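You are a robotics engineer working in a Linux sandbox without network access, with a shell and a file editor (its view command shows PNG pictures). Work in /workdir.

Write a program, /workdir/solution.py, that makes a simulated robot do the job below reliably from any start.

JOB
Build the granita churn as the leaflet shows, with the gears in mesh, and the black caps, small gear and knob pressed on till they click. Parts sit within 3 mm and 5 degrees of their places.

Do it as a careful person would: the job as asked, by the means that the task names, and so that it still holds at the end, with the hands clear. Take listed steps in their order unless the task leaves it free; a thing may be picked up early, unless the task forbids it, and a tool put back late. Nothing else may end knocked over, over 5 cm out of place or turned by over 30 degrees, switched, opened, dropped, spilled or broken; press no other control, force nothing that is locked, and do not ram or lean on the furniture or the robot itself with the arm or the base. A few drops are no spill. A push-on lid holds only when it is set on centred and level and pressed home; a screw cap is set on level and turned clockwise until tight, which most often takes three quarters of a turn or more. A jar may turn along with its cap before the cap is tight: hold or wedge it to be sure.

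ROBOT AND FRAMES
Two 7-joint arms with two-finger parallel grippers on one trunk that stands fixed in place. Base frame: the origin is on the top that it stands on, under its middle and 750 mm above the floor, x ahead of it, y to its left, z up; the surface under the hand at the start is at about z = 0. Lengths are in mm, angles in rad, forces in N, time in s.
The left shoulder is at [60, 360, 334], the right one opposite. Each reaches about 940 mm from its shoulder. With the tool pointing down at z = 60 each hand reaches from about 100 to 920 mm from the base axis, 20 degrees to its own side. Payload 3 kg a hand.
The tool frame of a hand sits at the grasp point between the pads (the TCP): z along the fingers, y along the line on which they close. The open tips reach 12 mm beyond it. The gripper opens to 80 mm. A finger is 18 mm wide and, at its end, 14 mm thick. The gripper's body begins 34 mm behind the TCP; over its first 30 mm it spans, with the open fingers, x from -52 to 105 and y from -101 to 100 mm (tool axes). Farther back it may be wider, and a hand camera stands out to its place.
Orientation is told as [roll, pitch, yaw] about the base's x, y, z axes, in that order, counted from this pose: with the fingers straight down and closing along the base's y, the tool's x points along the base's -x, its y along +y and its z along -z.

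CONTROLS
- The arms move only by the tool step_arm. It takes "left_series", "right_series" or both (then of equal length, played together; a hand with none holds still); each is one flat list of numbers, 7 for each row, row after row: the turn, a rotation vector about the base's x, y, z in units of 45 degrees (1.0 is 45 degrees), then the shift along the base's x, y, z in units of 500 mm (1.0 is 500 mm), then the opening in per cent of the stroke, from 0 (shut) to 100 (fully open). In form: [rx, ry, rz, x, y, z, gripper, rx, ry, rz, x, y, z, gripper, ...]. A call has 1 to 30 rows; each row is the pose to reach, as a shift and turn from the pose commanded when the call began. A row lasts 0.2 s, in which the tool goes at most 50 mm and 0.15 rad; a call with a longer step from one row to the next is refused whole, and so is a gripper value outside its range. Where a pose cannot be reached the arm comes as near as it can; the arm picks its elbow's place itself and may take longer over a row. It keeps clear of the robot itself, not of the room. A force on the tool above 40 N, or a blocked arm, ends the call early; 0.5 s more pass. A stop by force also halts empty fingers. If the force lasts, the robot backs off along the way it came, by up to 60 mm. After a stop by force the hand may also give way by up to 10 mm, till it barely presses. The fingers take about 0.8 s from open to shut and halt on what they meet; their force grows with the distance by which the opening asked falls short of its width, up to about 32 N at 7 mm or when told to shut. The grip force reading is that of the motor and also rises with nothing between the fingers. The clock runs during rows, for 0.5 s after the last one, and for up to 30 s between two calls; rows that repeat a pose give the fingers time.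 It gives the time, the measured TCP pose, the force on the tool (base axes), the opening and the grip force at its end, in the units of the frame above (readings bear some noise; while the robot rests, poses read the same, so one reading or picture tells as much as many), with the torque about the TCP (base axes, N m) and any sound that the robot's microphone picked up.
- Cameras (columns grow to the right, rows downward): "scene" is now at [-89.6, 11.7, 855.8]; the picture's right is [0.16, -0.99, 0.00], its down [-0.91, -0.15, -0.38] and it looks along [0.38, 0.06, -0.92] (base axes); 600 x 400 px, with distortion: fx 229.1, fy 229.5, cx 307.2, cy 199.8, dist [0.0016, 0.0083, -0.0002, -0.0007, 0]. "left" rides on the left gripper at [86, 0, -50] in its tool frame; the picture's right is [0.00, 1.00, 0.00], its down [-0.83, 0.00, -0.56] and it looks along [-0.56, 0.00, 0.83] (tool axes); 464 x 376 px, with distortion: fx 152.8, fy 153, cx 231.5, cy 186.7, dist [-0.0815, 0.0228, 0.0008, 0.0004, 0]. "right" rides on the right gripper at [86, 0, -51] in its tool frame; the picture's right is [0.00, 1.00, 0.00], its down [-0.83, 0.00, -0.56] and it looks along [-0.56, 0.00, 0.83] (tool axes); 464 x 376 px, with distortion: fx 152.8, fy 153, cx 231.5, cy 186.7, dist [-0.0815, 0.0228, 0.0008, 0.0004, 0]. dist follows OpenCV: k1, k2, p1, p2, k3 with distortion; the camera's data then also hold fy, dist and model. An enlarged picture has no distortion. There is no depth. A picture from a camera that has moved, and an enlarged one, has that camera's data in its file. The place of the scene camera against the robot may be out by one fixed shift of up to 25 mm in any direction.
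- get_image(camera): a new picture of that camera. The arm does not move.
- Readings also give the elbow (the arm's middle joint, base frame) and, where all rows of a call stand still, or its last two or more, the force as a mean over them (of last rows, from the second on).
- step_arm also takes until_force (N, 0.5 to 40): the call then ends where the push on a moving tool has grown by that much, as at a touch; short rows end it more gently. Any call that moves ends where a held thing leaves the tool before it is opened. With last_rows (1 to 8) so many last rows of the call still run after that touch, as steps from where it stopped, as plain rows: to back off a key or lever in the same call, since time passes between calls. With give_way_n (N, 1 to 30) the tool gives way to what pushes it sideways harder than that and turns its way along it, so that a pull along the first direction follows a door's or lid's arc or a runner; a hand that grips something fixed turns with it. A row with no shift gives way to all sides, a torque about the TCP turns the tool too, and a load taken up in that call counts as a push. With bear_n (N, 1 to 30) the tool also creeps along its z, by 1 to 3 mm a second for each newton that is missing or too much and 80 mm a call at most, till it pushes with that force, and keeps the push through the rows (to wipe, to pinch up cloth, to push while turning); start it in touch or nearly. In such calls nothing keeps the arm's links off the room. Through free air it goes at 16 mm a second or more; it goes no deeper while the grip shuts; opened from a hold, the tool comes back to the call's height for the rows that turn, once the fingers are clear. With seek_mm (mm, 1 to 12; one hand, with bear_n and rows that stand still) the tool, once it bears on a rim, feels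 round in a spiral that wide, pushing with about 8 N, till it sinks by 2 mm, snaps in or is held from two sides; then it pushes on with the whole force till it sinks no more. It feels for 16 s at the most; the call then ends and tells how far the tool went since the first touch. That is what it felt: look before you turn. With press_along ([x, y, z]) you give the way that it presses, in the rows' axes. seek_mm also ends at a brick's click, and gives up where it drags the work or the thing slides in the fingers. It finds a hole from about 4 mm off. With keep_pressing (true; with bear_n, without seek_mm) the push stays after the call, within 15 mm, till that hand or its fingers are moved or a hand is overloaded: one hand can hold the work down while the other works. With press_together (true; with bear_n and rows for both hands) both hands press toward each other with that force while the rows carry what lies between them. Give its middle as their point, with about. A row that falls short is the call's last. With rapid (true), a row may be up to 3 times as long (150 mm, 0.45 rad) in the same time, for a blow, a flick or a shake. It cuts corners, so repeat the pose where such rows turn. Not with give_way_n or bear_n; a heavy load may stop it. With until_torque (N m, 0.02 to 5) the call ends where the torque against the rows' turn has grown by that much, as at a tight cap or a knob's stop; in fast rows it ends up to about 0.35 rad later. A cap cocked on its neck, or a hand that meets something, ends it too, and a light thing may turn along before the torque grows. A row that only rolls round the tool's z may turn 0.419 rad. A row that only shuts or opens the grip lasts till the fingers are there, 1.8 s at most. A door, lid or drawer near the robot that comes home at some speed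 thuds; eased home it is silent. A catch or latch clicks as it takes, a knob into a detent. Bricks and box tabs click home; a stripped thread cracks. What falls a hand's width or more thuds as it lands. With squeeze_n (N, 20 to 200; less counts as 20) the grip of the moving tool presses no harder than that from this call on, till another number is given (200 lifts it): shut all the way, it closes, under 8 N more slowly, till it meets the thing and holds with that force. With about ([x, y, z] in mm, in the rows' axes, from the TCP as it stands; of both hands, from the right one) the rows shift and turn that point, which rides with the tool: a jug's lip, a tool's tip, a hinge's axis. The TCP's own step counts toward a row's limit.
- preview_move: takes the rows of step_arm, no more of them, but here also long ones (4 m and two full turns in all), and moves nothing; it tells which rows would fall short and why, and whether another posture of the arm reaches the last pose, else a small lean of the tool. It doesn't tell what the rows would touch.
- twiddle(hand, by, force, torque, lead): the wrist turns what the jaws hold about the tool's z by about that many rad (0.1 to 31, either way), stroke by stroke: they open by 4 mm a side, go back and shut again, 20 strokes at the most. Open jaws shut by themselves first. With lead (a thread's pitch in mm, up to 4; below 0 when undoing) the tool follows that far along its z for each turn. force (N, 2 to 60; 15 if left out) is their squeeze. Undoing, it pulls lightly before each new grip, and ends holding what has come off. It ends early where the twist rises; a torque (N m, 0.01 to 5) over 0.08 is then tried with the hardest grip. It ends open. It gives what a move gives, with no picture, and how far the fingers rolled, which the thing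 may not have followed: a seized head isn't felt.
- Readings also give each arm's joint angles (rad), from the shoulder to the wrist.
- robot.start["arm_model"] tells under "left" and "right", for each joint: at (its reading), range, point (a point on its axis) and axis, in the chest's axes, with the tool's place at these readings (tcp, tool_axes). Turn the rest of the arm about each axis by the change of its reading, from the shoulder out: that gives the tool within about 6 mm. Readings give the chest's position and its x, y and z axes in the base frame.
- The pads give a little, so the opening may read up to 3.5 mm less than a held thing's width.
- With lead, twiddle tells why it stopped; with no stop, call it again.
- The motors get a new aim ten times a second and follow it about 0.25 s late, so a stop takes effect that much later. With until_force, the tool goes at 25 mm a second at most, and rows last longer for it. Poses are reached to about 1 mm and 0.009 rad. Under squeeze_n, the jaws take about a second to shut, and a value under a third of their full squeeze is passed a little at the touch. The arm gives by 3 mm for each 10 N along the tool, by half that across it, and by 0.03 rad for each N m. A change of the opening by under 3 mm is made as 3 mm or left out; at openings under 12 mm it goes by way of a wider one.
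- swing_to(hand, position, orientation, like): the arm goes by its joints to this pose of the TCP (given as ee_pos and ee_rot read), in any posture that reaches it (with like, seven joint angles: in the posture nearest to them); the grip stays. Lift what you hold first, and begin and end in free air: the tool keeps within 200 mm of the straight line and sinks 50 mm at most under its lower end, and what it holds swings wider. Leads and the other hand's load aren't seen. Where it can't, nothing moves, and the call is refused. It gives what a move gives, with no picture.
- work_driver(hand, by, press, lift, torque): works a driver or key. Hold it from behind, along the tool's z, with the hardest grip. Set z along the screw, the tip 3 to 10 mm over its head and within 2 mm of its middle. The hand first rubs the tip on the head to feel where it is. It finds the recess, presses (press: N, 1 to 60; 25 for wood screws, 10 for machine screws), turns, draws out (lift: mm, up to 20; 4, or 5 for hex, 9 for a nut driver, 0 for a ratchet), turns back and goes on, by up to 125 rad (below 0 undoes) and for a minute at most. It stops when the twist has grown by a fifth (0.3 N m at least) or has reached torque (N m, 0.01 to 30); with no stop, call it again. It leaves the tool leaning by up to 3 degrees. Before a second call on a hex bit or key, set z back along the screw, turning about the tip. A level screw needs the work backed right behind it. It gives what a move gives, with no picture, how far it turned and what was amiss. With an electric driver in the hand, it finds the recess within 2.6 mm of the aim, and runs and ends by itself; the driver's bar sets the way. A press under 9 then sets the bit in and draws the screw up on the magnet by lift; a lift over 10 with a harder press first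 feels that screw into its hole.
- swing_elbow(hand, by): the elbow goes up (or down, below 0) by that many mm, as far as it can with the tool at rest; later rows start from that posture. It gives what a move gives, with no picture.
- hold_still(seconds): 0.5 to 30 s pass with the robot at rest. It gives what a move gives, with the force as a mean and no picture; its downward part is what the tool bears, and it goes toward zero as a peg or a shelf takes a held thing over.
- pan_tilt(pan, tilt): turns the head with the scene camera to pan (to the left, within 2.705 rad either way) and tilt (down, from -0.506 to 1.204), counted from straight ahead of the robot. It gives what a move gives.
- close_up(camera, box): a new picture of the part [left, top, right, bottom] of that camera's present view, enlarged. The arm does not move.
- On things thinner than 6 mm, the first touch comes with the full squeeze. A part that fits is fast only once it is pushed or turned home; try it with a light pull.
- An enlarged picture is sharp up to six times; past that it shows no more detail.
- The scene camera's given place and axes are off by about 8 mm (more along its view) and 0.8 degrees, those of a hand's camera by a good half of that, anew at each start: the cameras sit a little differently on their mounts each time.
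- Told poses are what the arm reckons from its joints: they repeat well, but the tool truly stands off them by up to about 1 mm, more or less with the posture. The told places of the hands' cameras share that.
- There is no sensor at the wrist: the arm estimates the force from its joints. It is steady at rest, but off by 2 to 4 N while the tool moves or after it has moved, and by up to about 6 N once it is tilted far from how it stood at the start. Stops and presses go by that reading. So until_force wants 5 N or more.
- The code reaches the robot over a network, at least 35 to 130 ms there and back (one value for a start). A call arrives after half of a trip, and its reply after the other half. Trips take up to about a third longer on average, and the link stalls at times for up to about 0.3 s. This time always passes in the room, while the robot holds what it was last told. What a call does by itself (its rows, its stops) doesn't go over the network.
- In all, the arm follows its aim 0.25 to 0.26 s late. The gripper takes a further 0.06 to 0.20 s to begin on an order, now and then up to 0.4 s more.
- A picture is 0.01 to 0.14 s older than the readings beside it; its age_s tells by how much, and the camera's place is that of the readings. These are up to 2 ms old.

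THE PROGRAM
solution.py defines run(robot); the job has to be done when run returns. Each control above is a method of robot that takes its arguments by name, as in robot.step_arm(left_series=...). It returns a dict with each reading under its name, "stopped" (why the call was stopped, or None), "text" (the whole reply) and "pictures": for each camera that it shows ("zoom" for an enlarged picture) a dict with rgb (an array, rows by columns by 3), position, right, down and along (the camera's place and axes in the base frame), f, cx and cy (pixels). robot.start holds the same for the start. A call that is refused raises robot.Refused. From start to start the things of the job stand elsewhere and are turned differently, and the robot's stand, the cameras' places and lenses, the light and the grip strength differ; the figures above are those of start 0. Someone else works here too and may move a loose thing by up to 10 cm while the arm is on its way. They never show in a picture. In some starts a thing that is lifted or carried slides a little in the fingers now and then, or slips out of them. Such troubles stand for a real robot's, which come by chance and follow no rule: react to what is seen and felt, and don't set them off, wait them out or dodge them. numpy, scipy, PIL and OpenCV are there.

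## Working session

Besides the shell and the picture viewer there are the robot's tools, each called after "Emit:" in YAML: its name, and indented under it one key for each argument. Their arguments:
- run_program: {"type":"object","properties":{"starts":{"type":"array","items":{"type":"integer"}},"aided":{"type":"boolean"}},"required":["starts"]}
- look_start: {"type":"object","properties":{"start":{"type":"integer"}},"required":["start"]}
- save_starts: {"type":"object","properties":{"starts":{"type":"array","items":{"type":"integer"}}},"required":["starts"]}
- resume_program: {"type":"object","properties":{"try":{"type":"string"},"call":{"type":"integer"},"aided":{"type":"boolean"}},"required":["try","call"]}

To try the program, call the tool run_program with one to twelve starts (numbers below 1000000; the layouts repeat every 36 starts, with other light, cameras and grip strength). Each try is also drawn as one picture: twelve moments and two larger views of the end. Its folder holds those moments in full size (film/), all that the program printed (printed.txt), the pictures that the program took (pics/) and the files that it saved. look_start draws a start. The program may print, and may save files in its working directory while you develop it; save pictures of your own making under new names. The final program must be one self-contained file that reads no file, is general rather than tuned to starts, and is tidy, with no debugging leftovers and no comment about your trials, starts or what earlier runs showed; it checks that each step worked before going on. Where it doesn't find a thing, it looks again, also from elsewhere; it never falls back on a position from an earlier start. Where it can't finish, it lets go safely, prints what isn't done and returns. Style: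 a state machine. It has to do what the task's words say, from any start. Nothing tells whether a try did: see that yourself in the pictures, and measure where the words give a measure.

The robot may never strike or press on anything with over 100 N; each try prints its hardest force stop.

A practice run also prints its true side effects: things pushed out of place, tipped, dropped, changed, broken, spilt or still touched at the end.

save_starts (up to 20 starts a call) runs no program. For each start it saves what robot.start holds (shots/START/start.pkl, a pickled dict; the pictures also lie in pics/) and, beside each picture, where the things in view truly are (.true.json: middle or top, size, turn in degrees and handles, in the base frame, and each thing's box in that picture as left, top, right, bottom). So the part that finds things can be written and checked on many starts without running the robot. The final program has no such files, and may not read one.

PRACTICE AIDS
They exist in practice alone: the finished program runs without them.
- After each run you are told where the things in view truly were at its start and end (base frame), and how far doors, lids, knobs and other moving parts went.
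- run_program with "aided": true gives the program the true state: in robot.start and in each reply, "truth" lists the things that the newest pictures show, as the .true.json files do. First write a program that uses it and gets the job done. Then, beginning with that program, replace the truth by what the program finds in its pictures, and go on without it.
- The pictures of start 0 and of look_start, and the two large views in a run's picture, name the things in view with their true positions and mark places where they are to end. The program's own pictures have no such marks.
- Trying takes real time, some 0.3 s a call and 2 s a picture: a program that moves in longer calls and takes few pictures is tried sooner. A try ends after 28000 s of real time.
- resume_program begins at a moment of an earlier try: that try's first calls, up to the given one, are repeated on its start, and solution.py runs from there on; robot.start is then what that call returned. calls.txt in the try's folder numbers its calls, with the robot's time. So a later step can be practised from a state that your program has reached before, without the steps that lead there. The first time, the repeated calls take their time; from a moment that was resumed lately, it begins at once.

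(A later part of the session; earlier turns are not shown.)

```bash
cd /workdir && cat src/f_hand.py src/g_kit.py
```

```text
# ---------------------------------------------------------------- driving the hands

class Trouble(Exception):
    """A step did not go as planned; the state machine decides what to do about it."""


class NoWay(Trouble):
    """An arm found no clear way to where it should go."""


class Lost(Trouble):
    """A part is not where it should be."""


class StandMoved(Trouble):
    """The stand is not where it was."""


class Hand:
    """One arm with its gripper and camera."""

    STROKE = 80.0

    def __init__(self, robot, name):
        self.robot, self.name, self.reading = robot, name, robot.start
        self.arm = Arm(robot.start['arm_model'][name], robot.start['chest position'])
        self.lens = robot.start['pictures'][name]
        self.mounts = [inverse(self.pose) @ camera_pose(self.lens)]
        self.correction, self.aimed = np.eye(4), False
        self.opening = self.STROKE
        self.load, self.held_gap = np.zeros((0, 4)), 0.0
        self.clicks, self.wood = 0, None

    @property
    def pose(self):
        pose = shift(*self.reading[self.name + '_ee_pos'])
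        pose[:3, :3] = Rotation.from_euler('xyz', self.reading[self.name + '_ee_rot']).as_matrix()
        return pose @ POINTING_DOWN

    @property
    def joints(self):
        return np.array(self.reading[self.name + '_joint angles'])

    @property
    def gap(self):
        return self.reading[self.name + '_finger_gap']

    @property
    def force(self):
        return np.array(self.reading[self.name + '_force'])

    @property
    def mount(self):
        """Where the camera is told to sit on the tool, averaged over the readings."""
        mount = shift(*np.median([origin(pose) for pose in self.mounts], 0))
        mount[:3, :3] = Rotation.from_matrix([pose[:3, :3] for pose in self.mounts]).mean().as_matrix()
        return mount

    def take_on(self, points):
        """From now on the hand carries a thing with these points (tool frame)."""
        self.load, self.held_gap = as_balls(thinned(points, 20), 12.0), self.gap

    def unload(self):
        self.load, self.held_gap = np.zeros((0, 4)), 0.0

    def note(self, reading):
        self.reading = reading
        self.clicks += any(word in str(reading.get('heard')) for word in ('snap', 'click'))
        if self.gap < max(self.held_gap - 5, self.held_gap / 2):
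            self.unload()
            raise Lost(f'the {self.name} hand has lost its load')
        return reading

    def series(self, steps):
        return {self.name + '_series': [float(value) for step in steps for value in (
            *np.divide(step[3:], PI / 4), *np.divide(step[:3], 500), 100 * self.opening / self.STROKE)]}

    def can_follow(self, poses):
        """Whether the robot itself finds the way through these poses in reach."""
        steps = [np.r_[origin(pose) - origin(self.pose), rotvec_between(self.pose, pose)] for pose in poses]
        return 'every row is in reach' in self.robot.preview_move(**self.series(steps))['text']

    def rows(self, steps, **options):
        """Plays steps (shift, turn) from the commanded pose; tells whether all of them were played."""
        reading = self.note(self.robot.step_arm(**self.series(steps), **options))
        if any('out of reach' in key for key in reading):
            raise Trouble(f'the {self.name} arm fell short of its pose')
        return not reading['stopped']

    def slide(self, way, turning=(0, 0, 0), pace=30.0, **options):
        """Moves the tool by `way` in a straight line, `pace` mm to a row; tells whether nothing stopped it."""
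        count = max(1, int(np.ceil(max(norm(way) / pace, norm(turning) / 0.11))))
        step = np.r_[way, turning] / count
        return all(self.rows(np.outer(np.arange(1, min(30, count - done) + 1), step), **options)
                   for done in range(0, count, 30))

    def move(self, pose, **options):
        if not self.slide(origin(pose) - origin(self.pose), rotvec_between(self.pose, pose), **options):
            raise Trouble(f'the {self.name} hand was stopped on its way')

    def align(self, pose, points):
        """Moves to a pose and takes up what the arm lags, till `points` (tool frame) are over their places."""
        for _ in range(4):
            self.move(pose)
            if norm((carry(pose, points) - carry(self.pose, points))[:, :2]).max() < 0.6:
                break

    def grip(self, opening, **options):
        self.opening = float(np.clip(opening, 0, self.STROKE))
        self.rows(np.zeros((1, 6)), **options)

    def wait(self, seconds=0.5):
        self.note(self.robot.hold_still(seconds=seconds))

    def travel(self, goal, room):
        """Goes by the joints to a posture, on a way that is clear of the room."""
        for _ in range(3):
            start = self.joints
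            for way in itertools.islice(room.routes(self.arm, start, goal, self.load), 4):
                try:
                    for begin, end in zip([start] + way, way):
                        count = int(np.ceil(np.abs(end - begin)[:6].max() / 1.0 + 1e-6))
                        for joints in np.linspace(begin, end, count + 1)[1:]:
                            self.swing(joints)
                    return
                except self.robot.Refused:
                    if np.abs(self.joints - start).max() > 0.05:
                        break
            else:
                break
        raise NoWay(f'the {self.name} arm found no clear way')

    def swing(self, joints):
        pose = self.arm.tool(joints)
        angles = Rotation.from_matrix((pose @ POINTING_DOWN)[:3, :3]).as_euler('xyz')
        reading = self.note(self.robot.swing_to(hand=self.name, position=origin(pose).tolist(),
                                                orientation=angles.tolist(), like=joints.tolist()))
        if reading['stopped']:
            raise Trouble(f'the {self.name} arm was stopped on its way: {reading["stopped"]}')

    def view(self, picture):
        told = camera_pose(picture)
        self.mounts = self.mounts[-40:] + [inverse(self.pose) @ told]
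        tool = told @ inverse(self.mount)
        view = View(picture, told @ self.correction, [(hand_shape(round(self.gap)), tool)], self.wood)
        view.hand, view.told, view.tool = self, told, tool
        return view

    def look_wide(self):
        return self.view(self.robot.get_image(camera=self.name)['pictures'][self.name])

    def look(self, box):
        box = [int(round(value)) for value in box]
        return self.view(self.robot.close_up(camera=self.name, box=box)['pictures']['zoom'])

    def look_at(self, points, margin):
        """An enlarged picture that takes in the points and `margin` mm around them."""
        lens = self.lens
        local = carry(inverse(self.pose @ self.mount @ self.correction), np.atleast_2d(points))
        depth = np.maximum(local[:, 2:], 30)
        flat = np.clip(local[:, :2] / depth, -1.6, 1.6)
        square = (flat ** 2).sum(1, keepdims=True)
        bulge = 1 + lens['dist'][0] * square + lens['dist'][1] * square ** 2
        pixels = (lens['cx'], lens['cy']) + lens['f'] * flat * bulge
        extra = lens['f'] * margin / depth * np.sqrt(1 + square)
        size = np.array(lens['rgb'].shape[1::-1])
        low, high = (pixels - extra).min(0), (pixels + extra).max(0)
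        half = size / 2 * np.clip(((high - low) / size).max(), 1 / 6, 1)
        middle = np.clip((low + high) / 2, half, size - half)
        return self.look(np.r_[middle - half, middle + half])


# ---------------------------------------------------------------- how the parts lie, are held and go together

CELL = 3.0
BENCH = np.stack(np.meshgrid(np.arange(-20, 790, CELL), np.arange(-1000, 790, CELL), indexing='ij'), -1)
PAD = np.array([(x, 0, z) for x in np.linspace(-9, 9, 19) for z in np.linspace(-7, 11.7, 19)])
LEANS = ((0.0, 0.0), (0.2, 0.5), (-0.2, 0.6), (0.4, 1.0), (-0.4, 1.2), (0.6, 1.8))

FINE = (0.0, PI / 36, -PI / 36)

Grasp = collections.namedtuple('Grasp', 'pose width cost')


def pinches(width, tip, top, headings, leans=LEANS, x=0.0, y=0.0, cost=0.0, beyond=0.0):
    """Grasps with the fingertips at the height `tip`, and the pads, as far as they lie below `top`, around (x, y).

    That point lies `beyond` mm farther out toward the tips of a leaning hand.
    """
    grasps = []
    for heading, (lean, lean_cost) in itertools.product(headings, leans):
        pose = tool_at(0, 0, 0, heading, lean)
        pad, ahead = carry(pose, PAD), unit(pose[:3, 2] * (1, 1, 0))
        z = max(tip - pad[:, 2].min(), 2.5 - carry(pose, hand_corners(0)[8:])[:, 2].min())
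        touching = pad[pad[:, 2] + z < top]
        if len(touching) > 12:
            middle = touching.mean(0) + beyond * ahead
            if np.sum(np.abs((touching - middle) @ ahead) < 0.5) >= 3:
                grasps.append(Grasp(shift(x - middle[0], y - middle[1], z) @ pose, width, cost + lean_cost))
    return grasps


def reaches(width, tip, top, headings):
    """Grasps with the hand leaning far over, for things that lie close to the robot."""
    leans = ((-0.55, 2.0), (0.8, 2.2), (0.88, 2.4), (0.95, 2.6), (-0.62, 2.8))
    return [grasp for beyond in (0, 3, 5, 7, 9)
            for grasp in pinches(width, tip, top, headings, leans, cost=beyond ** 2 / 12, beyond=beyond)]


def spins(period):
    """The turns after which a thing is the same again; a period of 0 stands for a round thing."""
    return np.arange(0, 2 * PI - 0.01, period or PI / 12)


class Rest:
    """A way in which a part lies on the bench; `pose` is the part's pose in a frame on the bench below it.

    It is looked for at the height `level`. It is the same again after a turn by `period`,
    and nearly the same after one by `alike`.
    """

    def __init__(self, shape, level, period, grasps, alike=None, pose=np.eye(4)):
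        self.shape, self.level, self.pose = shape.moved(pose), level, pose
        self.period, self.alike = period, alike or period
        self.grasps = sorted(grasps, key=lambda grasp: grasp.cost)
        self.radius = norm(self.shape.skin[:, :2]).max()

    def stencil(self):
        """Weights, a millimetre apart, that respond to the paint as it shows from straight above."""
        reach = np.arange(-np.ceil(self.radius) - 21, np.ceil(self.radius) + 22)
        points = np.stack(np.meshgrid(reach, reach, [0], indexing='ij'), -1).reshape(-1, 3)
        inside = np.concatenate([self.shape.shows_paint(chunk, Z * 1e5) for chunk in np.array_split(points, 20)])
        apart = ndimage.distance_transform_edt(~inside.reshape(len(reach), -1))
        inside, around = apart < 1.5, (apart > 6) & (apart < 20)
        return (inside / inside.sum() - 0.9 * around / around.sum()).astype(np.float32)

    def response(self, share, yaw):
        size = len(self.stencil)
        cells = 2 * int(size / CELL / 2) + 1
        warp = cv2.getRotationMatrix2D((size // 2, size // 2), np.degrees(yaw), 1 / CELL)
        warp[:, 2] += cells // 2 - size // 2
        weights = cv2.warpAffine(cv2.GaussianBlur(self.stencil, (0, 0), CELL / 2), warp, (cells, cells))
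        return cv2.filter2D(share, -1, weights * CELL ** 2, borderType=cv2.BORDER_REPLICATE)


# Built in, a part is the same again after a turn by `period`.
Kind = collections.namedtuple('Kind', 'name shape period rests')


def upright(name, shape, level, period, grasps, alike=None):
    return Kind(name, shape, period, [Rest(shape, level, period, grasps, alike)])


def knob_kind():
    """The knob lies on its side: a hand that leans one way takes it, and leans the other way to set it on."""
    shape, lying = knob_shape(), shift(-16.5, 0, 8.5) @ turn(Y * np.radians(88))
    grasps = (pinches(18, 1.4, 15.6, [0], ((PI / 4, 0.0), (0.65, 0.4), (0.92, 0.6)), x=2.5)
              + pinches(18, 1.4, 15.6, [0, PI], LEANS[:5], cost=1.0)
              + pinches(33, 1.4, 15.6, [PI / 2, -PI / 2], LEANS[:5], cost=1.8)
              + reaches(18, 1.4, 13, [0, PI]) + reaches(33, 1.4, 13, [PI / 2, -PI / 2]))
    return Kind('knob', shape, 0, [Rest(shape, 9, 2 * PI, grasps, PI, lying)])


STAND = upright('stand', stand_shape(), 80, PI, [])
PACK = upright('chiller pack', pack_shape(), 80, PI,
               pinches(20, 81.5, 92, [0]) + pinches(66, 81.5, 92, [PI / 2], cost=0.2)
               + [grasp for x in (20, -20) for grasp in pinches(20, 81.5, 92, [0], x=x, cost=1.2)]
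               + reaches(20, 80, 92, [0]) + reaches(66, 80, 92, [PI / 2]))
CAN = upright('can', can_shape(), 103, 0, pinches(3.6, 95.7, 105, [0, PI], y=40.6))
PADDLE = upright('paddle', paddle_shape(), 70, PI / 2, pinches(10, 110, 134, np.arange(4) * PI / 8))
LID = upright('lid', lid_shape(), 9, 0, pinches(27, 17, 27, [0]) + reaches(27, 15, 27, FINE))
BRIDGE = upright('bridge', bridge_shape(), 6, 2 * PI,
                 pinches(30, 1.4, 9, [0, PI]) + [grasp for x in (20, -20, -50) for grasp in pinches(
                     30, 1.4, 9, [0, PI], x=x, cost=abs(x) / 20)], PI)
CAP = upright('cap', cap_shape(), 12, 0, pinches(19, 4, 16, [0]) + reaches(19, 3, 16, FINE))
SMALL_GEAR = upright('small gear', small_gear_shape(), 10, PI / 6,
                     pinches(16.5, 13.2, 20.5, [0, PI / 12]) + reaches(16.5, 13, 20.5, np.arange(4) * PI / 24))
BETWEEN_TEETH = CRANK_TO_TOOTH + PI / 24 + spins(PI / 12)
LARGE_GEAR = upright('large gear', large_gear_shape(), 8, 2 * PI,
                     pinches(50.5, 1.6, 11, BETWEEN_TEETH) + reaches(50.5, 1.6, 11, BETWEEN_TEETH), PI / 12)
KNOB = knob_kind()

# The leaflet's steps. A part goes to the place `at` on its `base`, at the height `z` and the turn `yaw`
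# in the stand's frame. It first meets something `lead` mm above that.
Step = collections.namedtuple('Step', 'kind base at z yaw lead clicks')
STEPS = (
    [Step(PACK, STAND, carry(pose, -Y * SLOT_Y)[:2], FLOOR_Z, yaw_of(pose), 73, False) for pose in QUARTERS]
    + [Step(CAN, STAND, (0, 0), FLOOR_Z, 0, 94, False),
       Step(PADDLE, STAND, (0, 0), 16, 0, 101, False),
       Step(LID, PADDLE, (0, 0), 110, 0, 55, False),
       Step(BRIDGE, STAND, (0, 0), BRIDGE_Z, 0, 25, False)]
    + [Step(CAP, STAND, (side * POST_X, 0), 150, 0, 14, True) for side in (1, -1)]
    + [Step(SMALL_GEAR, BRIDGE, (0, 0), 150.8, np.radians(11.4), 15, True),
       Step(LARGE_GEAR, BRIDGE, (AXLE_X, 0), 151, -PI / 2, 16, False),
       Step(KNOB, LARGE_GEAR, (CRANK_RADIUS, 0), 163.3, 0, 14, True)])


class Part:
    """A part of the kit. Its pose is told in the frame of its `holder`: the bench (None), a hand or the stand."""

    def __init__(self, kind, rest, spot):
        self.kind, self.shape = kind, kind.shape
        self.lay(rest, spot)

    def lay(self, rest, spot):
        self.rest, self.holder, self.local = rest, None, spot @ rest.pose

    def attach(self, holder, pose):
        self.holder, self.local = holder, inverse(holder.pose) @ pose

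    @property
    def pose(self):
        return self.local if self.holder is None else self.holder.pose @ self.local

    @property
    def spot(self):
        return self.pose @ inverse(self.rest.pose)

    @property
    def skin(self):
        return carry(self.pose, self.shape.skin)


# ---------------------------------------------------------------- choosing a grasp and the ways to and from it

# The poses of a way lead from free air down to the `end`-th of the poses that were on offer.
Way = collections.namedtuple('Way', 'cost poses posture end')
NEAR, RELEASE = 35.0, 9.0
EASY, HARD = 5.5, 30.0


def opening_for(grasp):
    return min(Hand.STROKE, grasp.width + 12)


def tightness(room):
    return 2.5 * np.exp(-room / 7) if room > 1.5 else np.inf


def on_bench(pose):
    return pose[2, 3] < FLOOR_Z - 2


def clear_height(targets):
    """How high over these targets (cost, pose) a part is brought: over a seat, it is above the posts."""
    return 130 if on_bench(targets[0][1]) else max(70, 205 - targets[0][1][2, 3])


def priced(room, targets, hold, gap):
    """The (cost, tool pose) pairs for holding a part at each of the `targets` (cost, pose)."""
    return [(cost + tightness(room.around_hand(pose @ hold, gap)), pose @ hold) for cost, pose in targets]


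def best_way(room, arm, ends, gap, load, bound, rise=130.0):
    """The cheapest way down to one of the `ends` (cost, tool pose), with `load` (points) in the hand on part of it."""
    best = None
    for index, (cost, end) in sorted(enumerate(ends), key=lambda each: each[1][0]):
        if cost >= bound:
            break
        outward = min(origin(end)[:2] - np.vstack([(0, 0), room.trunk.axes]), key=norm)
        for drift in (0, 70) if norm(outward) < 240 else (0,):
            near, hover = raised(end, NEAR), shift(*drift * unit(outward), rise) @ end
            found = room.best_posture(arm, [hover, near, end], bound - cost - drift / 300)
            passed = [shift(*(origin(hover) - origin(near)) * share) @ near for share in np.linspace(0, 1, 6)]
            if found and (norm(outward) >= 240 or all(
                    room.around_hand(pose, gap) > 1.5 and room.around_trunk(carry(pose, load)) > 5 for pose in passed)):
                bound = cost + drift / 300 + found[0]
                best = Way(bound, [hover, near, end], found[1], index)
    return best
```

```bash
cd /workdir && cat src/h_survey.py; cat dev/debug.py dev/stub.py dev/off.py dev/lg.sh dev/sub.py dev/lib.py
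```

```text
# ---------------------------------------------------------------- finding the parts on the bench

def paint_map(views, paint, level):
    """For each cell of the bench, the share of the views that show the paint at that height over it."""
    points = np.concatenate([BENCH, np.full(BENCH.shape[:2] + (1,), level)], -1)
    total, count = np.zeros((2,) + BENCH.shape[:2], np.float32)
    for view in views:
        pixels = view.project(points)
        seen = view.contains(pixels)
        total[seen] += sample(view.likeness(paint), pixels[seen])
        count += seen
    return total / (count + 0.5)


def proposals(rest, views, count):
    """The likeliest poses of a part, judged by its paint alone."""
    share = paint_map(views, rest.shape.paint, rest.level)
    yaws = np.arange(0, min(rest.alike, PI), 0.2 if rest.radius < 60 else 0.1) if rest.alike > 1 else [0.0]
    scores = np.array([rest.response(share, yaw) for yaw in yaws])
    best, poses = scores.max(0), []
    while len(poses) < count and best.max() > 0.08:
        cell = np.unravel_index(best.argmax(), best.shape)
        poses.append(standing(*BENCH[cell], 0, yaws[scores[:, cell[0], cell[1]].argmax()]))
        best[norm(BENCH - BENCH[cell]) < np.clip(1.3 * rest.radius, 20, 42)] = 0
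    return poses


def merit(shape, pose, views):
    """0 to 1: how well the two best views bear a pose out."""
    marks = sorted(support * np.sqrt(max(paint, 0)) * min(1.0, 1.5 * shown)
                   for support, paint, shown in (evidence(shape, pose, view) for view in views))
    return float(np.mean(marks[-2:])) if marks else 0.0


def settle(rest, spot, views, span=8.0):
    """Fits a part that lies on the bench within `span` of a spot; returns the true spot and its merit."""
    shape, middle = rest.shape, carry(spot, rest.shape.skin.mean(0))
    views = sorted((view for view in views if view.contains(view.project(middle), 8)),
                   key=lambda view: norm(origin(view.pose) - middle))[:4]
    if not views:
        return spot, 0.0
    freedom = np.array([span, span, 0, 0, 0, min(0.25, 1.2 * span / rest.radius) * (rest.alike > 1)])
    spot = fit(shape, search(shape, spot, views, freedom), views, freedom, (4, 3, 2, 2))[0]
    if 0 < rest.alike < 1 and views[0].pixel_size(middle) < 0.8:
        freedom = np.array([1, 1, 0, 0, 0, rest.alike / 2])
        spot = fit(shape, search(shape, spot, views, freedom, 1.5), views, freedom, (3, 2, 2))[0]
    spots = [spot @ turn(Z * yaw) for yaw in np.arange(0.0, rest.period - 0.01, rest.alike)] if rest.period else [spot]
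    if len(spots) == 2:
        spots[1] = fit(shape, spots[1], views, freedom, (5, 3, 2, 2))[0]
    merits = [merit(shape, each, views) for each in spots]
    return spots[np.argmax(merits)], max(merits)


def candidates(kind, views, count):
    """The (merit, rest, spot) at which a kind of part may lie, the best first."""
    found = [(mark, rest, spot) for rest in kind.rests
             for spot, mark in (settle(rest, guess, views) for guess in proposals(rest, views, count + 4))]
    return sorted(found, key=lambda each: -each[0])


def overlap(a, b):
    return a.shape.distance(carry(inverse(a.pose), b.skin)).min() < -2


def badge_side(pose, views):
    """Above 0 if the stand's yellow badge shows on the pose's -y side, below 0 if on the other; 0 if unseen."""
    vote = 0.0
    for side, view in itertools.product((1, -1), views):
        points = carry(pose, [(x, -74 * side, 43 + z) for x in (-8, 0, 8) for z in (-8, 0, 8)])
        facing = unit(origin(view.pose) - points[4]) @ pose[:3, 1] * -side
        if facing > 0.15 and view.shows(points).all():
            yellow, teal = (sample(view.likeness(paint), view.project(points)).mean() for paint in (YELLOW, TEAL))
            vote += side * facing * (2 * yellow - teal)
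    return vote


# ---------------------------------------------------------------- mapping everything else

def level_warp(view, z):
    """The homography from (x, y) at the height z to the view's pixels."""
    back = inverse(view.pose)
    return view.matrix() @ np.c_[back[:3, :2], back[:3, 2] * z + back[:3, 3]]


def raised_points(view, others):
    """Points that stand off the bench, found by sweeping a level upward till the views agree."""
    def plain(each):
        tones = each.blurred(0.6) - (each.wood[0], 0, 0)
        return np.where(each.open[..., None], tones, 9).astype(np.float32)

    levels, size = np.arange(0, 300, 4.0), tuple(view.size)
    own, theirs = plain(view), [plain(other) for other in others]
    slopes = [cv2.blur(np.abs(cv2.Sobel(view.blurred(0.8), -1, *way)).sum(2), (5, 5)) for way in ((1, 0), (0, 1))]
    rows, columns = np.nonzero((np.minimum(*slopes) > 0.12) & (view.likeness(WOOD) < 0.5)
                               & ndimage.binary_erosion(view.open, iterations=3))
    costs = []
    for z in levels:
        back, each = np.linalg.inv(level_warp(view, z)), []
        for other, tones in zip(others, theirs):
            warped = cv2.warpPerspective(tones, level_warp(other, z) @ back, size,
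                                         flags=cv2.INTER_LINEAR | cv2.WARP_INVERSE_MAP, borderValue=(9, 9, 9))
            change = np.minimum(cv2.transform(cv2.absdiff(warped, own), np.ones((1, 3))), 0.5)
            each.append(cv2.blur(change, (7, 7))[rows, columns])
        costs.append(np.sort(each, 0)[:2].mean(0))
    costs = np.array(costs)
    height, least = levels[costs.argmin(0)], costs.min(0)
    rival = np.where(np.abs(levels[:, None] - height) > 15, costs, 1).min(0)
    sure = (least < 0.2) & (least < 0.75 * rival) & (height > 10) & (height < levels[-1])
    return view.on_level(np.c_[columns, rows][sure], height[sure, None])


def obstacle_points(views):
    """Points on whatever stands on the bench; each is borne out by two views."""
    clouds = []
    for view in views:
        others = sorted(views, key=lambda other: norm(origin(other.pose) - origin(view.pose)))[1:5]
        clouds.append(thinned(raised_points(view, others), 5.0))
    points = np.vstack(clouds)
    votes = sum(cKDTree(cloud).query_ball_point(points, 10.0, return_length=True) >= 3 for cloud in clouds if len(cloud))
    return thinned(points[votes >= 2], 6.0)


def bench_limits(views):
    """How far the bench was seen to reach ahead and to the left; walls may begin there."""
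    wooden = ndimage.binary_opening(paint_map(views, WOOD, 0) > 0.4, iterations=5)
    labels = ndimage.label(wooden)[0]
    return BENCH[labels == np.bincount(labels[wooden]).argmax()].max(0)


def apart_from(parts, points):
    """The points that do not lie over or beside one of the parts."""
    for part in parts:
        sides = ConvexHull(part.skin[:, :2]).equations
        points = points[(points[:, :2] @ sides[:, :2].T + sides[:, 2]).max(1) > 14]
    return points


def clutter(points, parts):
    """Balls on the things that are not parts of the kit.

    The cameras miss thin upright pieces, so a low thing of some size is taken to be as tall as the can.
    """
    points = apart_from(parts, points)
    cells = np.round((points[:, :2] - BENCH[0, 0]) / 8).astype(int)
    keep = ((cells >= 0) & (cells < 250)).all(1)
    heights = np.zeros((250, 250))
    np.maximum.at(heights, tuple(cells[keep].T), points[keep, 2])
    labels, count = ndimage.label(ndimage.binary_dilation(heights > 0))
    balls = [np.zeros((0, 3))]
    for label in range(1, count + 1):
        footprint = ndimage.binary_erosion(ndimage.binary_fill_holes(labels == label))
        tall = np.percentile(heights[footprint], 90) > 150
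        for cell in np.argwhere(footprint) if footprint.sum() >= 12 else []:
            top = heights[tuple(cell)] if tall else max(heights[tuple(cell)], 100)
            balls.append([(*(BENCH[0, 0] + 8 * cell), z) for z in np.arange(top, 0, -10)[:3 if tall else None]])
    return as_balls(np.vstack([each for each in balls if len(each)] or balls), 6.0)
"""Development wrapper: logs, overlays and checkpoints around the state machine."""
import sys,os,time,glob,pickle,traceback,copy
sys.path.insert(0,'/workdir/dev')
import lib
from lib import *
np.set_printoptions(precision=2,suppress=True,linewidth=200)
STATES='retake resume seek route push_home rise survey find_stand calibrate map_bench choose approach grasp carry insert lower release check press recover give_up finish set_down seek_part seek_stand review redo'.split()
LOG=[];G={'n':0,'clock':0,'state':'','truth':[]}
def log(*a):
    with open('log.txt','a') as f: print(f"{G['clock']:6.1f}",*a,file=f)
def p6(T): return np.r_[origin(T),np.degrees(Rotation.from_matrix(T[:3,:3]).as_euler('xyz'))].round(2)
def short(t):
    t=str(t or '');i=t.find('; the commanded pose');return (t[:i] if i>0 else t)[:260].replace('the force on the tool changed by as much as was asked','TOUCH')
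def true_near(part):
    m=(part.skin.min(0)+part.skin.max(0))/2
    t=[x for x in G['truth'] if 'centre' in x]
    if t:
        x=min(t,key=lambda x:norm(np.array(x['centre'])-m));return f"mine {m.round(1)} true {x['centre']} yaw {x['yaw']} tilt {x['tilt']} z {x['foot_top_z']}"
    return ''
SEEN={}
def track(truth):
    c=G.get('churn');held=c and c.plan and c.hand.held_gap and c.part
    for t in truth:
        if 'centre' not in t: continue
        p=np.array(t['centre']);old=SEEN.setdefault(t['name'],[])
        if held and norm(p-(held.skin.min(0)+held.skin.max(0))/2)<12 and p[2]>held.shape.skin[:,2].max()/2+3:
            e=p-(held.skin.min(0)+held.skin.max(0))/2
            if norm(e)>2.2 or abs(t['tilt']-np.degrees(tilt_of(held.pose)))>2.5: log('     HELD off',t['name'],e.round(1),'tilt',t['tilt'],round(np.degrees(tilt_of(held.pose))))
            continue
        if not any(norm(p-q)<3 for q,_ in old):
            if G['state'] not in('survey',) : log('     NEW',t['name'],t['centre'],t['yaw'],t['tilt'],'was',[q.astype(int).tolist() for q,_ in old][-4:] if len(old)<7 else '')
            old.append((p,t))
class Proxy:
    def __init__(s,r): s._r=r;s.start=r.start;s.Refused=r.Refused
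    def __getattr__(s,name):
        f=getattr(s._r,name)
        def call(**k):
            try: r=f(**k)
            except s.Refused as e: log('   REFUSED',name,str(e)[:200],np.round(k.get('position',0)),np.round(k.get('like',0),2));raise
            G['n']+=1
            if 'clock' in r: G['clock']=r['clock']
            if r.get('truth'): G['truth']=r['truth'];track(r['truth'])
            if name in('step_arm','swing_to','hold_still'):
                h=k.get('hand') or ('left' if 'left_series' in k else 'right')
                ser=k.get(h+'_series');opt={a:b for a,b in k.items() if a not in(h+'_series','hand','position','orientation','like')}
                extra={a:b for a,b in r.items() if not a.startswith(('left_','right_','chest','head','truth','text','pictures','clock','stopped','left joints allow','right joints allow'))}
                log('  ',name[:5],h[0],(len(ser)//7,(np.array(ser[-4:-1])*500).round(1).tolist(),round(ser[-1]*.8)) if ser else '',opt or '','->',r[h+'_ee_pos'],'F',r[h+'_force'],'gap',r[h+'_finger_gap'],short(r['stopped']),extra or '')
            elif name=='preview_move' and 'every row' not in r['text']: log('   preview',r['text'][:300])
            return r
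        return call
def save(view,items,text):
    os.makedirs('dbg',exist_ok=True)
    cv2.imwrite(f"dbg/{G['clock']:06.1f}_{len(os.listdir('dbg')):03d}_{G['state']}.jpg",overlay(view,items,text=text),[cv2.IMWRITE_JPEG_QUALITY,92])
_fit=lib.fit
def fit_(shape,pose,views,freedom,*a,**k):
    p,s=_fit(shape,pose,views,freedom,*a,**k)
    if sys._getframe(1).f_code.co_name!='settle':
        d=inverse(pose)@p;log('     fit',sys._getframe(1).f_code.co_name,p6(d),round(s,2))
        for v in views[:2]: save(v,[(shape,p)],f"{G['clock']:.0f} {G['state']} {s:.2f}")
    return p,s
lib.fit=fit_
_settle=lib.settle
def settle_(rest,spot,views,span=8.0):
    p,m=_settle(rest,spot,views,span)
    if sys._getframe(1).f_code.co_name=='sight_loose':
        log('     settle',p6(inverse(spot)@p)[[0,1,5]],'at',p6(p)[[0,1,5]],round(m,2));save(views[0],[(rest.shape,p)],f"{G['clock']:.0f} {G['state']} {m:.2f}")
    return p,m
lib.settle=settle_
_cand=lib.candidates
def cand_(kind,views,count):
    f=_cand(kind,views,count);log('     cand',kind.name,[(round(m,2),kind.rests.index(r),p6(s)[[0,1,5]].round().astype(int).tolist()) for m,r,s in f[:count+2]]);return f
lib.candidates=cand_
KINDS={k.name:k for k in vars(lib).values() if isinstance(k,Kind)}
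TRUNK=Trunk([(60,-360,334),(60,360,334)])
class P(pickle.Pickler):
    def persistent_id(s,o):
        if isinstance(o,Proxy): return 'robot'
        if isinstance(o,View): return 'none'
        if isinstance(o,Trunk): return 'trunk'
        if isinstance(o,Kind): return ('kind',o.name)
        if isinstance(o,(Rest,Shape)):
            for k in KINDS.values():
                if o is k.shape: return ('shape',k.name)
                for i,r in enumerate(k.rests):
                    if o is r: return ('rest',k.name,i)
            if isinstance(o,Shape): return 'trunk'
class U(pickle.Unpickler):
    def persistent_load(s,i):
        if i=='robot': return s.robot
        if i=='none': return None
        if i=='trunk': return TRUNK
        k=KINDS[i[1]];return k if i[0]=='kind' else k.shape if i[0]=='shape' else k.rests[i[2]]
def wrapstate(name):
    f=getattr(Churn,name)
    def g(self):
        G['state']=name;G['churn']=self;t=time.process_time()
        log('STATE',name,len(self.built),self.part.kind.name if self.plan else '','calls',G['n'])
        if name in('choose','insert','lower','check','carry','recover','seek') and self.parts[1:] and not G.get('offline'):
            os.makedirs('ck',exist_ok=True);failed,self.failed=self.failed,self.failed and self.failed.__name__
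            with open(f"ck/{G['n']:04d}_{name}.pkl",'wb') as o: P(o).dump((G['n'],G['clock'],name,self))
            self.failed=failed
        if name=='map_bench':
            with open('views.pkl','wb') as o: pickle.dump([[(dict(rgb=v.rgb,f=v.f,cx=v.centre[0],cy=v.centre[1]),v.pose,v.tool,v.wood) for v in vs] for vs in (self.close_views,self.wide_views)]+[SEEN],o)
        try: r=f(self)
        except (Trouble,self.robot.Refused) as e: log('TROUBLE',e);raise
        if name in('choose','route') and self.plan and r in(self.approach,self.carry):
            pl=self.plan;log('     plan',self.part.kind.name,pl.hand.name,'cost',round(pl.cost,2),'grasp',round(pl.grasp.width),round(pl.grasp.cost,1),'fetch',round(pl.fetch.cost,2),p6(pl.fetch.poses[2]@POINTING_DOWN).round(),'bring',round(pl.bring.cost,2),p6(pl.bring.poses[2]@POINTING_DOWN).round(),'cpu',round(time.process_time()-t,1))
        if name=='calibrate': log('     stand',p6(self.stand.pose),[p6(h.correction) for h in self.hands],'walls',self.walls)
        if name=='check': log('     local',self.part.kind.name,p6(self.part.local),'merit',G.get('merit'),true_near(self.part)[:230])
        if name=='map_bench':
            from data import cloud_pic
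            cv2.imwrite('cloud.png',cloud_pic(np.vstack([self.clutter[:,:3]]+[p.skin for p in self.parts])))
            for p in self.parts:
                m=(p.skin.min(0)+p.skin.max(0))/2;d=[(round(norm(m-q)),n) for n,l in SEEN.items() for q,_ in l]
                if d and min(d)[0]>6: log('     MISPLACED',p.kind.name,m.round(),min(d))
            if len(self.parts)<14: log('     MISSING',14-len(self.parts))
        return r
    g.__name__=name;setattr(Churn,name,g)
_sb=Churn.sight_built
def sb_(self):
    m=_sb(self);G['merit']=round(m,2);return m
Churn.sight_built=sb_
_ec=lib.edge_count
def ec_(*a):
    n=_ec(*a);log('     edges',n);return n
lib.edge_count=ec_
for n in STATES:
    if hasattr(Churn,n): wrapstate(n)
def run(robot):
    robot=Proxy(robot);t=time.time()
    try:
        if robot.start.get('clock',1)==0 and 'arm_model' in robot.start: Churn(robot).run()
        else:
            u=U(open(open('/workdir/dev/resume.txt').read().strip(),'rb'));u.robot=robot
            G['n'],G['clock'],name,c=u.load();print('resumed',G['clock'],robot.start.get('clock'))
            c.failed=c.failed and getattr(c,c.failed)
            first=getattr(c,name);c.rise=first;c.run()
    except Exception: traceback.print_exc(file=sys.stdout,limit=-4)
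    print('real',round(time.time()-t),'cpu',round(time.process_time()))
import sys; sys.path.insert(0,'/workdir/dev')
from debug import run
import sys,os
sys.path.insert(0,'/workdir/dev')
os.makedirs('/tmp/off',exist_ok=True)
from debug import *
import debug
class Fake:
    start=None
    class Refused(Exception): pass
G['offline']=True
def load(path):
    u=U(open(path,'rb'));u.robot=Proxy(Fake)
    n,clock,name,c=u.load();os.chdir('/tmp/off');return c
#!/bin/bash
# usage: lg.sh RUN [pattern]
grep -E "${2:-plan|local|TROUBLE|preview|TOUCH|REFUSED|stopped|sound|click}" /workdir/runs/$1*/log.txt | sed 's/{.until_force.: /{uf /; s/stopped in row/row/; s/ (left hand)//; s/ (right hand)//; s/   */ /g' | cut -c1-${3:-240}
def sub(path,old,new,count=1):
    path='/workdir/'+path
    s=open(path).read()
    assert old in s,(path,old)
    open(path,'w').write(s.replace(old,new) if count==0 else s.replace(old,new,count))
def between(path,a,b,new):
    path='/workdir/'+path
    s=open(path).read();i=s.index(a);j=s.index(b,i) if b else len(s)
    open(path,'w').write(s[:i]+new+s[j:])
import glob,sys,pickle
sys.path.insert(0,'/workdir/dev')
for _f in sorted(glob.glob('/workdir/src/*.py')):
    exec(compile(open(_f).read(),_f,'exec'))
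from mont import mont
def tool_of(state,h):
    T=np.eye(4);T[:3,:3]=Rotation.from_euler('xyz',state[h+'_ee_rot']).as_matrix();T=T@POINTING_DOWN;T[:3,3]=state[h+'_ee_pos'];return T
def overlay(view,items,scale=1,flip=True,spacing=4,text=''):
    im=(255*(view.rgb[:,:,::-1]/255.)**0.75).astype(np.uint8)
    im=cv2.resize(im,None,fx=scale,fy=scale,interpolation=cv2.INTER_CUBIC)
    for shape,pose in items:
        pts,n,ex=visible_edges(shape,pose,view,spacing)
        for u,e in zip((view.project(carry(pose,pts))+0.5)*scale-0.5,ex):
            cv2.circle(im,(int(round(u[0]*16)),int(round(u[1]*16))),10,(255,0,255) if e.any() else (0,255,0),-1,cv2.LINE_AA,4)
    if flip: im=im[::-1,::-1].copy()
    if text: cv2.putText(im,text,(3,14),0,0.5,(0,255,0),1)
    return im
def ba(build,dims,free_dims,poses,obs,mounts,pose_free=(0,1,5),reaches=(12,8,5,3,2,2,1.5),verbose=True,mount_sig=(5,5,5,.01,.01,.01),view_sig=None):
    """obs: (view, told camera pose, mount key or None, pose index). dims measured with poses and mounts."""
    dims=dict(dims);poses=[p.copy() for p in poses];mounts=dict(mounts)
    fm=[k for k in mounts if mount_sig is not None]
    tot={k:np.zeros(6) for k in mounts}
    vo=[np.zeros(6) for o in obs]
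    for reach in reaches:
        n=len(free_dims)+len(poses)*len(pose_free)+6*len(fm);n0=n
        if view_sig is not None: n+=6*len(obs)
        J=[];r=[];w=[];vi=[]
        shape=build(dims); alt=[build({**dims,k:dims[k]+1e-3}) for k in free_dims]
        for io,(v,told,mk,pi) in enumerate(obs):
            v.pose=nudged(told@mounts[mk],vo[io]);pose=poses[pi]
            eye=carry(inverse(pose),origin(v.pose));sp=5*v.pixel_size(origin(pose))*1.00137
            P,D=shape.edges(eye,sp);keep=v.shows(carry(pose,P));keep[keep]=~shape.hides(P[keep],eye)
            if not keep.any(): continue
            P=P[keep];px=v.project(carry(pose,P));N,EX=edge_normals(shape,pose,v,P,D[keep])
            off,s=nearest_edges(v,px,N,EX,reach);j=np.zeros((len(P),n));c=0
            for a in alt:
                P2=a.edges(eye,sp)[0]
                if len(P2)==len(keep): j[:,c]=((v.project(carry(pose,P2[keep]))-px)*N).sum(1)/1e-3
                c+=1
            for k,ax in enumerate(pose_free):
                j[:,c+pi*len(pose_free)+k]=((v.project(carry(nudged(pose,np.eye(6)[ax]*1e-4),P))-px)*N).sum(1)/1e-4
            c+=len(poses)*len(pose_free);p0=v.pose
            for ax in range(6):
                v.pose=nudged(p0,np.eye(6)[ax]*1e-4);d=((v.project(carry(pose,P))-px)*N).sum(1)/1e-4
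                if mk in fm: j[:,c+6*fm.index(mk)+ax]=d
                if view_sig is not None: j[:,n0+6*io+ax]=d
            v.pose=p0;J.append(j);r.append(off);w.append(s);vi.append(np.full(len(s),io))
        J=np.vstack(J);r=np.concatenate(r);w=np.concatenate(w);vi=np.concatenate(vi)
        pr=np.full(n,1e-2);x0=np.zeros(n);c=len(free_dims)+len(poses)*len(pose_free)
        pr[:len(free_dims)]=0.5
        for i,k in enumerate(fm): pr[c+6*i:c+6*i+6]=1/np.array(mount_sig)**2;x0[c+6*i:c+6*i+6]=tot[k]
        if view_sig is not None: pr[n0:]=np.tile(10/np.array(view_sig)**2,len(obs));x0[n0:]=np.concatenate(vo)
        x=np.zeros(n)
        for wd in reach*np.array([.6,.4,.3,.25,.25]):
            t=w/(1+((r-J@x)/wd)**2)**2;H=J.T*t@J+np.diag(pr);x=np.linalg.solve(H,J.T*t@r-pr*x0)
        for i,k in enumerate(free_dims): dims[k]+=x[i]
        for i in range(len(poses)):
            s=np.zeros(6);s[list(pose_free)]=x[len(free_dims)+i*len(pose_free):][:len(pose_free)];poses[i]=nudged(poses[i],s)
        for i,k in enumerate(fm): mounts[k]=nudged(mounts[k],x[c+6*i:c+6*i+6]);tot[k]+=x[c+6*i:c+6*i+6]
        if view_sig is not None:
            for i in range(len(obs)): vo[i]=vo[i]+x[n0+6*i:n0+6*i+6]
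        e=r-J@x
    for io,(v,told,mk,pi) in enumerate(obs): v.pose=nudged(told@mounts[mk],vo[io])
    if verbose:
        sd=np.sqrt(np.diag(np.linalg.inv(H)))
        print('dims',{k:(round(float(dims[k]),2),round(float(sd[i]),2)) for i,k in enumerate(free_dims)})
        print('support',[round(float(np.mean((w>.25)[vi==i]&(abs(e[vi==i])<1.2))),2) for i in np.unique(vi)],'mad',round(np.median(abs(e[w>.25])),3))
        for p in poses: print('pose',origin(p).round(2),np.degrees(Rotation.from_matrix(p[:3,:3]).as_euler('xyz')).round(2))
        for k in fm: print('mount',k,tot[k][:3].round(2),np.degrees(tot[k][3:]).round(3))
        if view_sig is not None: print('view rms',np.sqrt(np.mean(np.square(vo),0))[:3].round(2),np.degrees(np.sqrt(np.mean(np.square(vo),0))[3:]).round(3))
    return dims,poses,mounts
```

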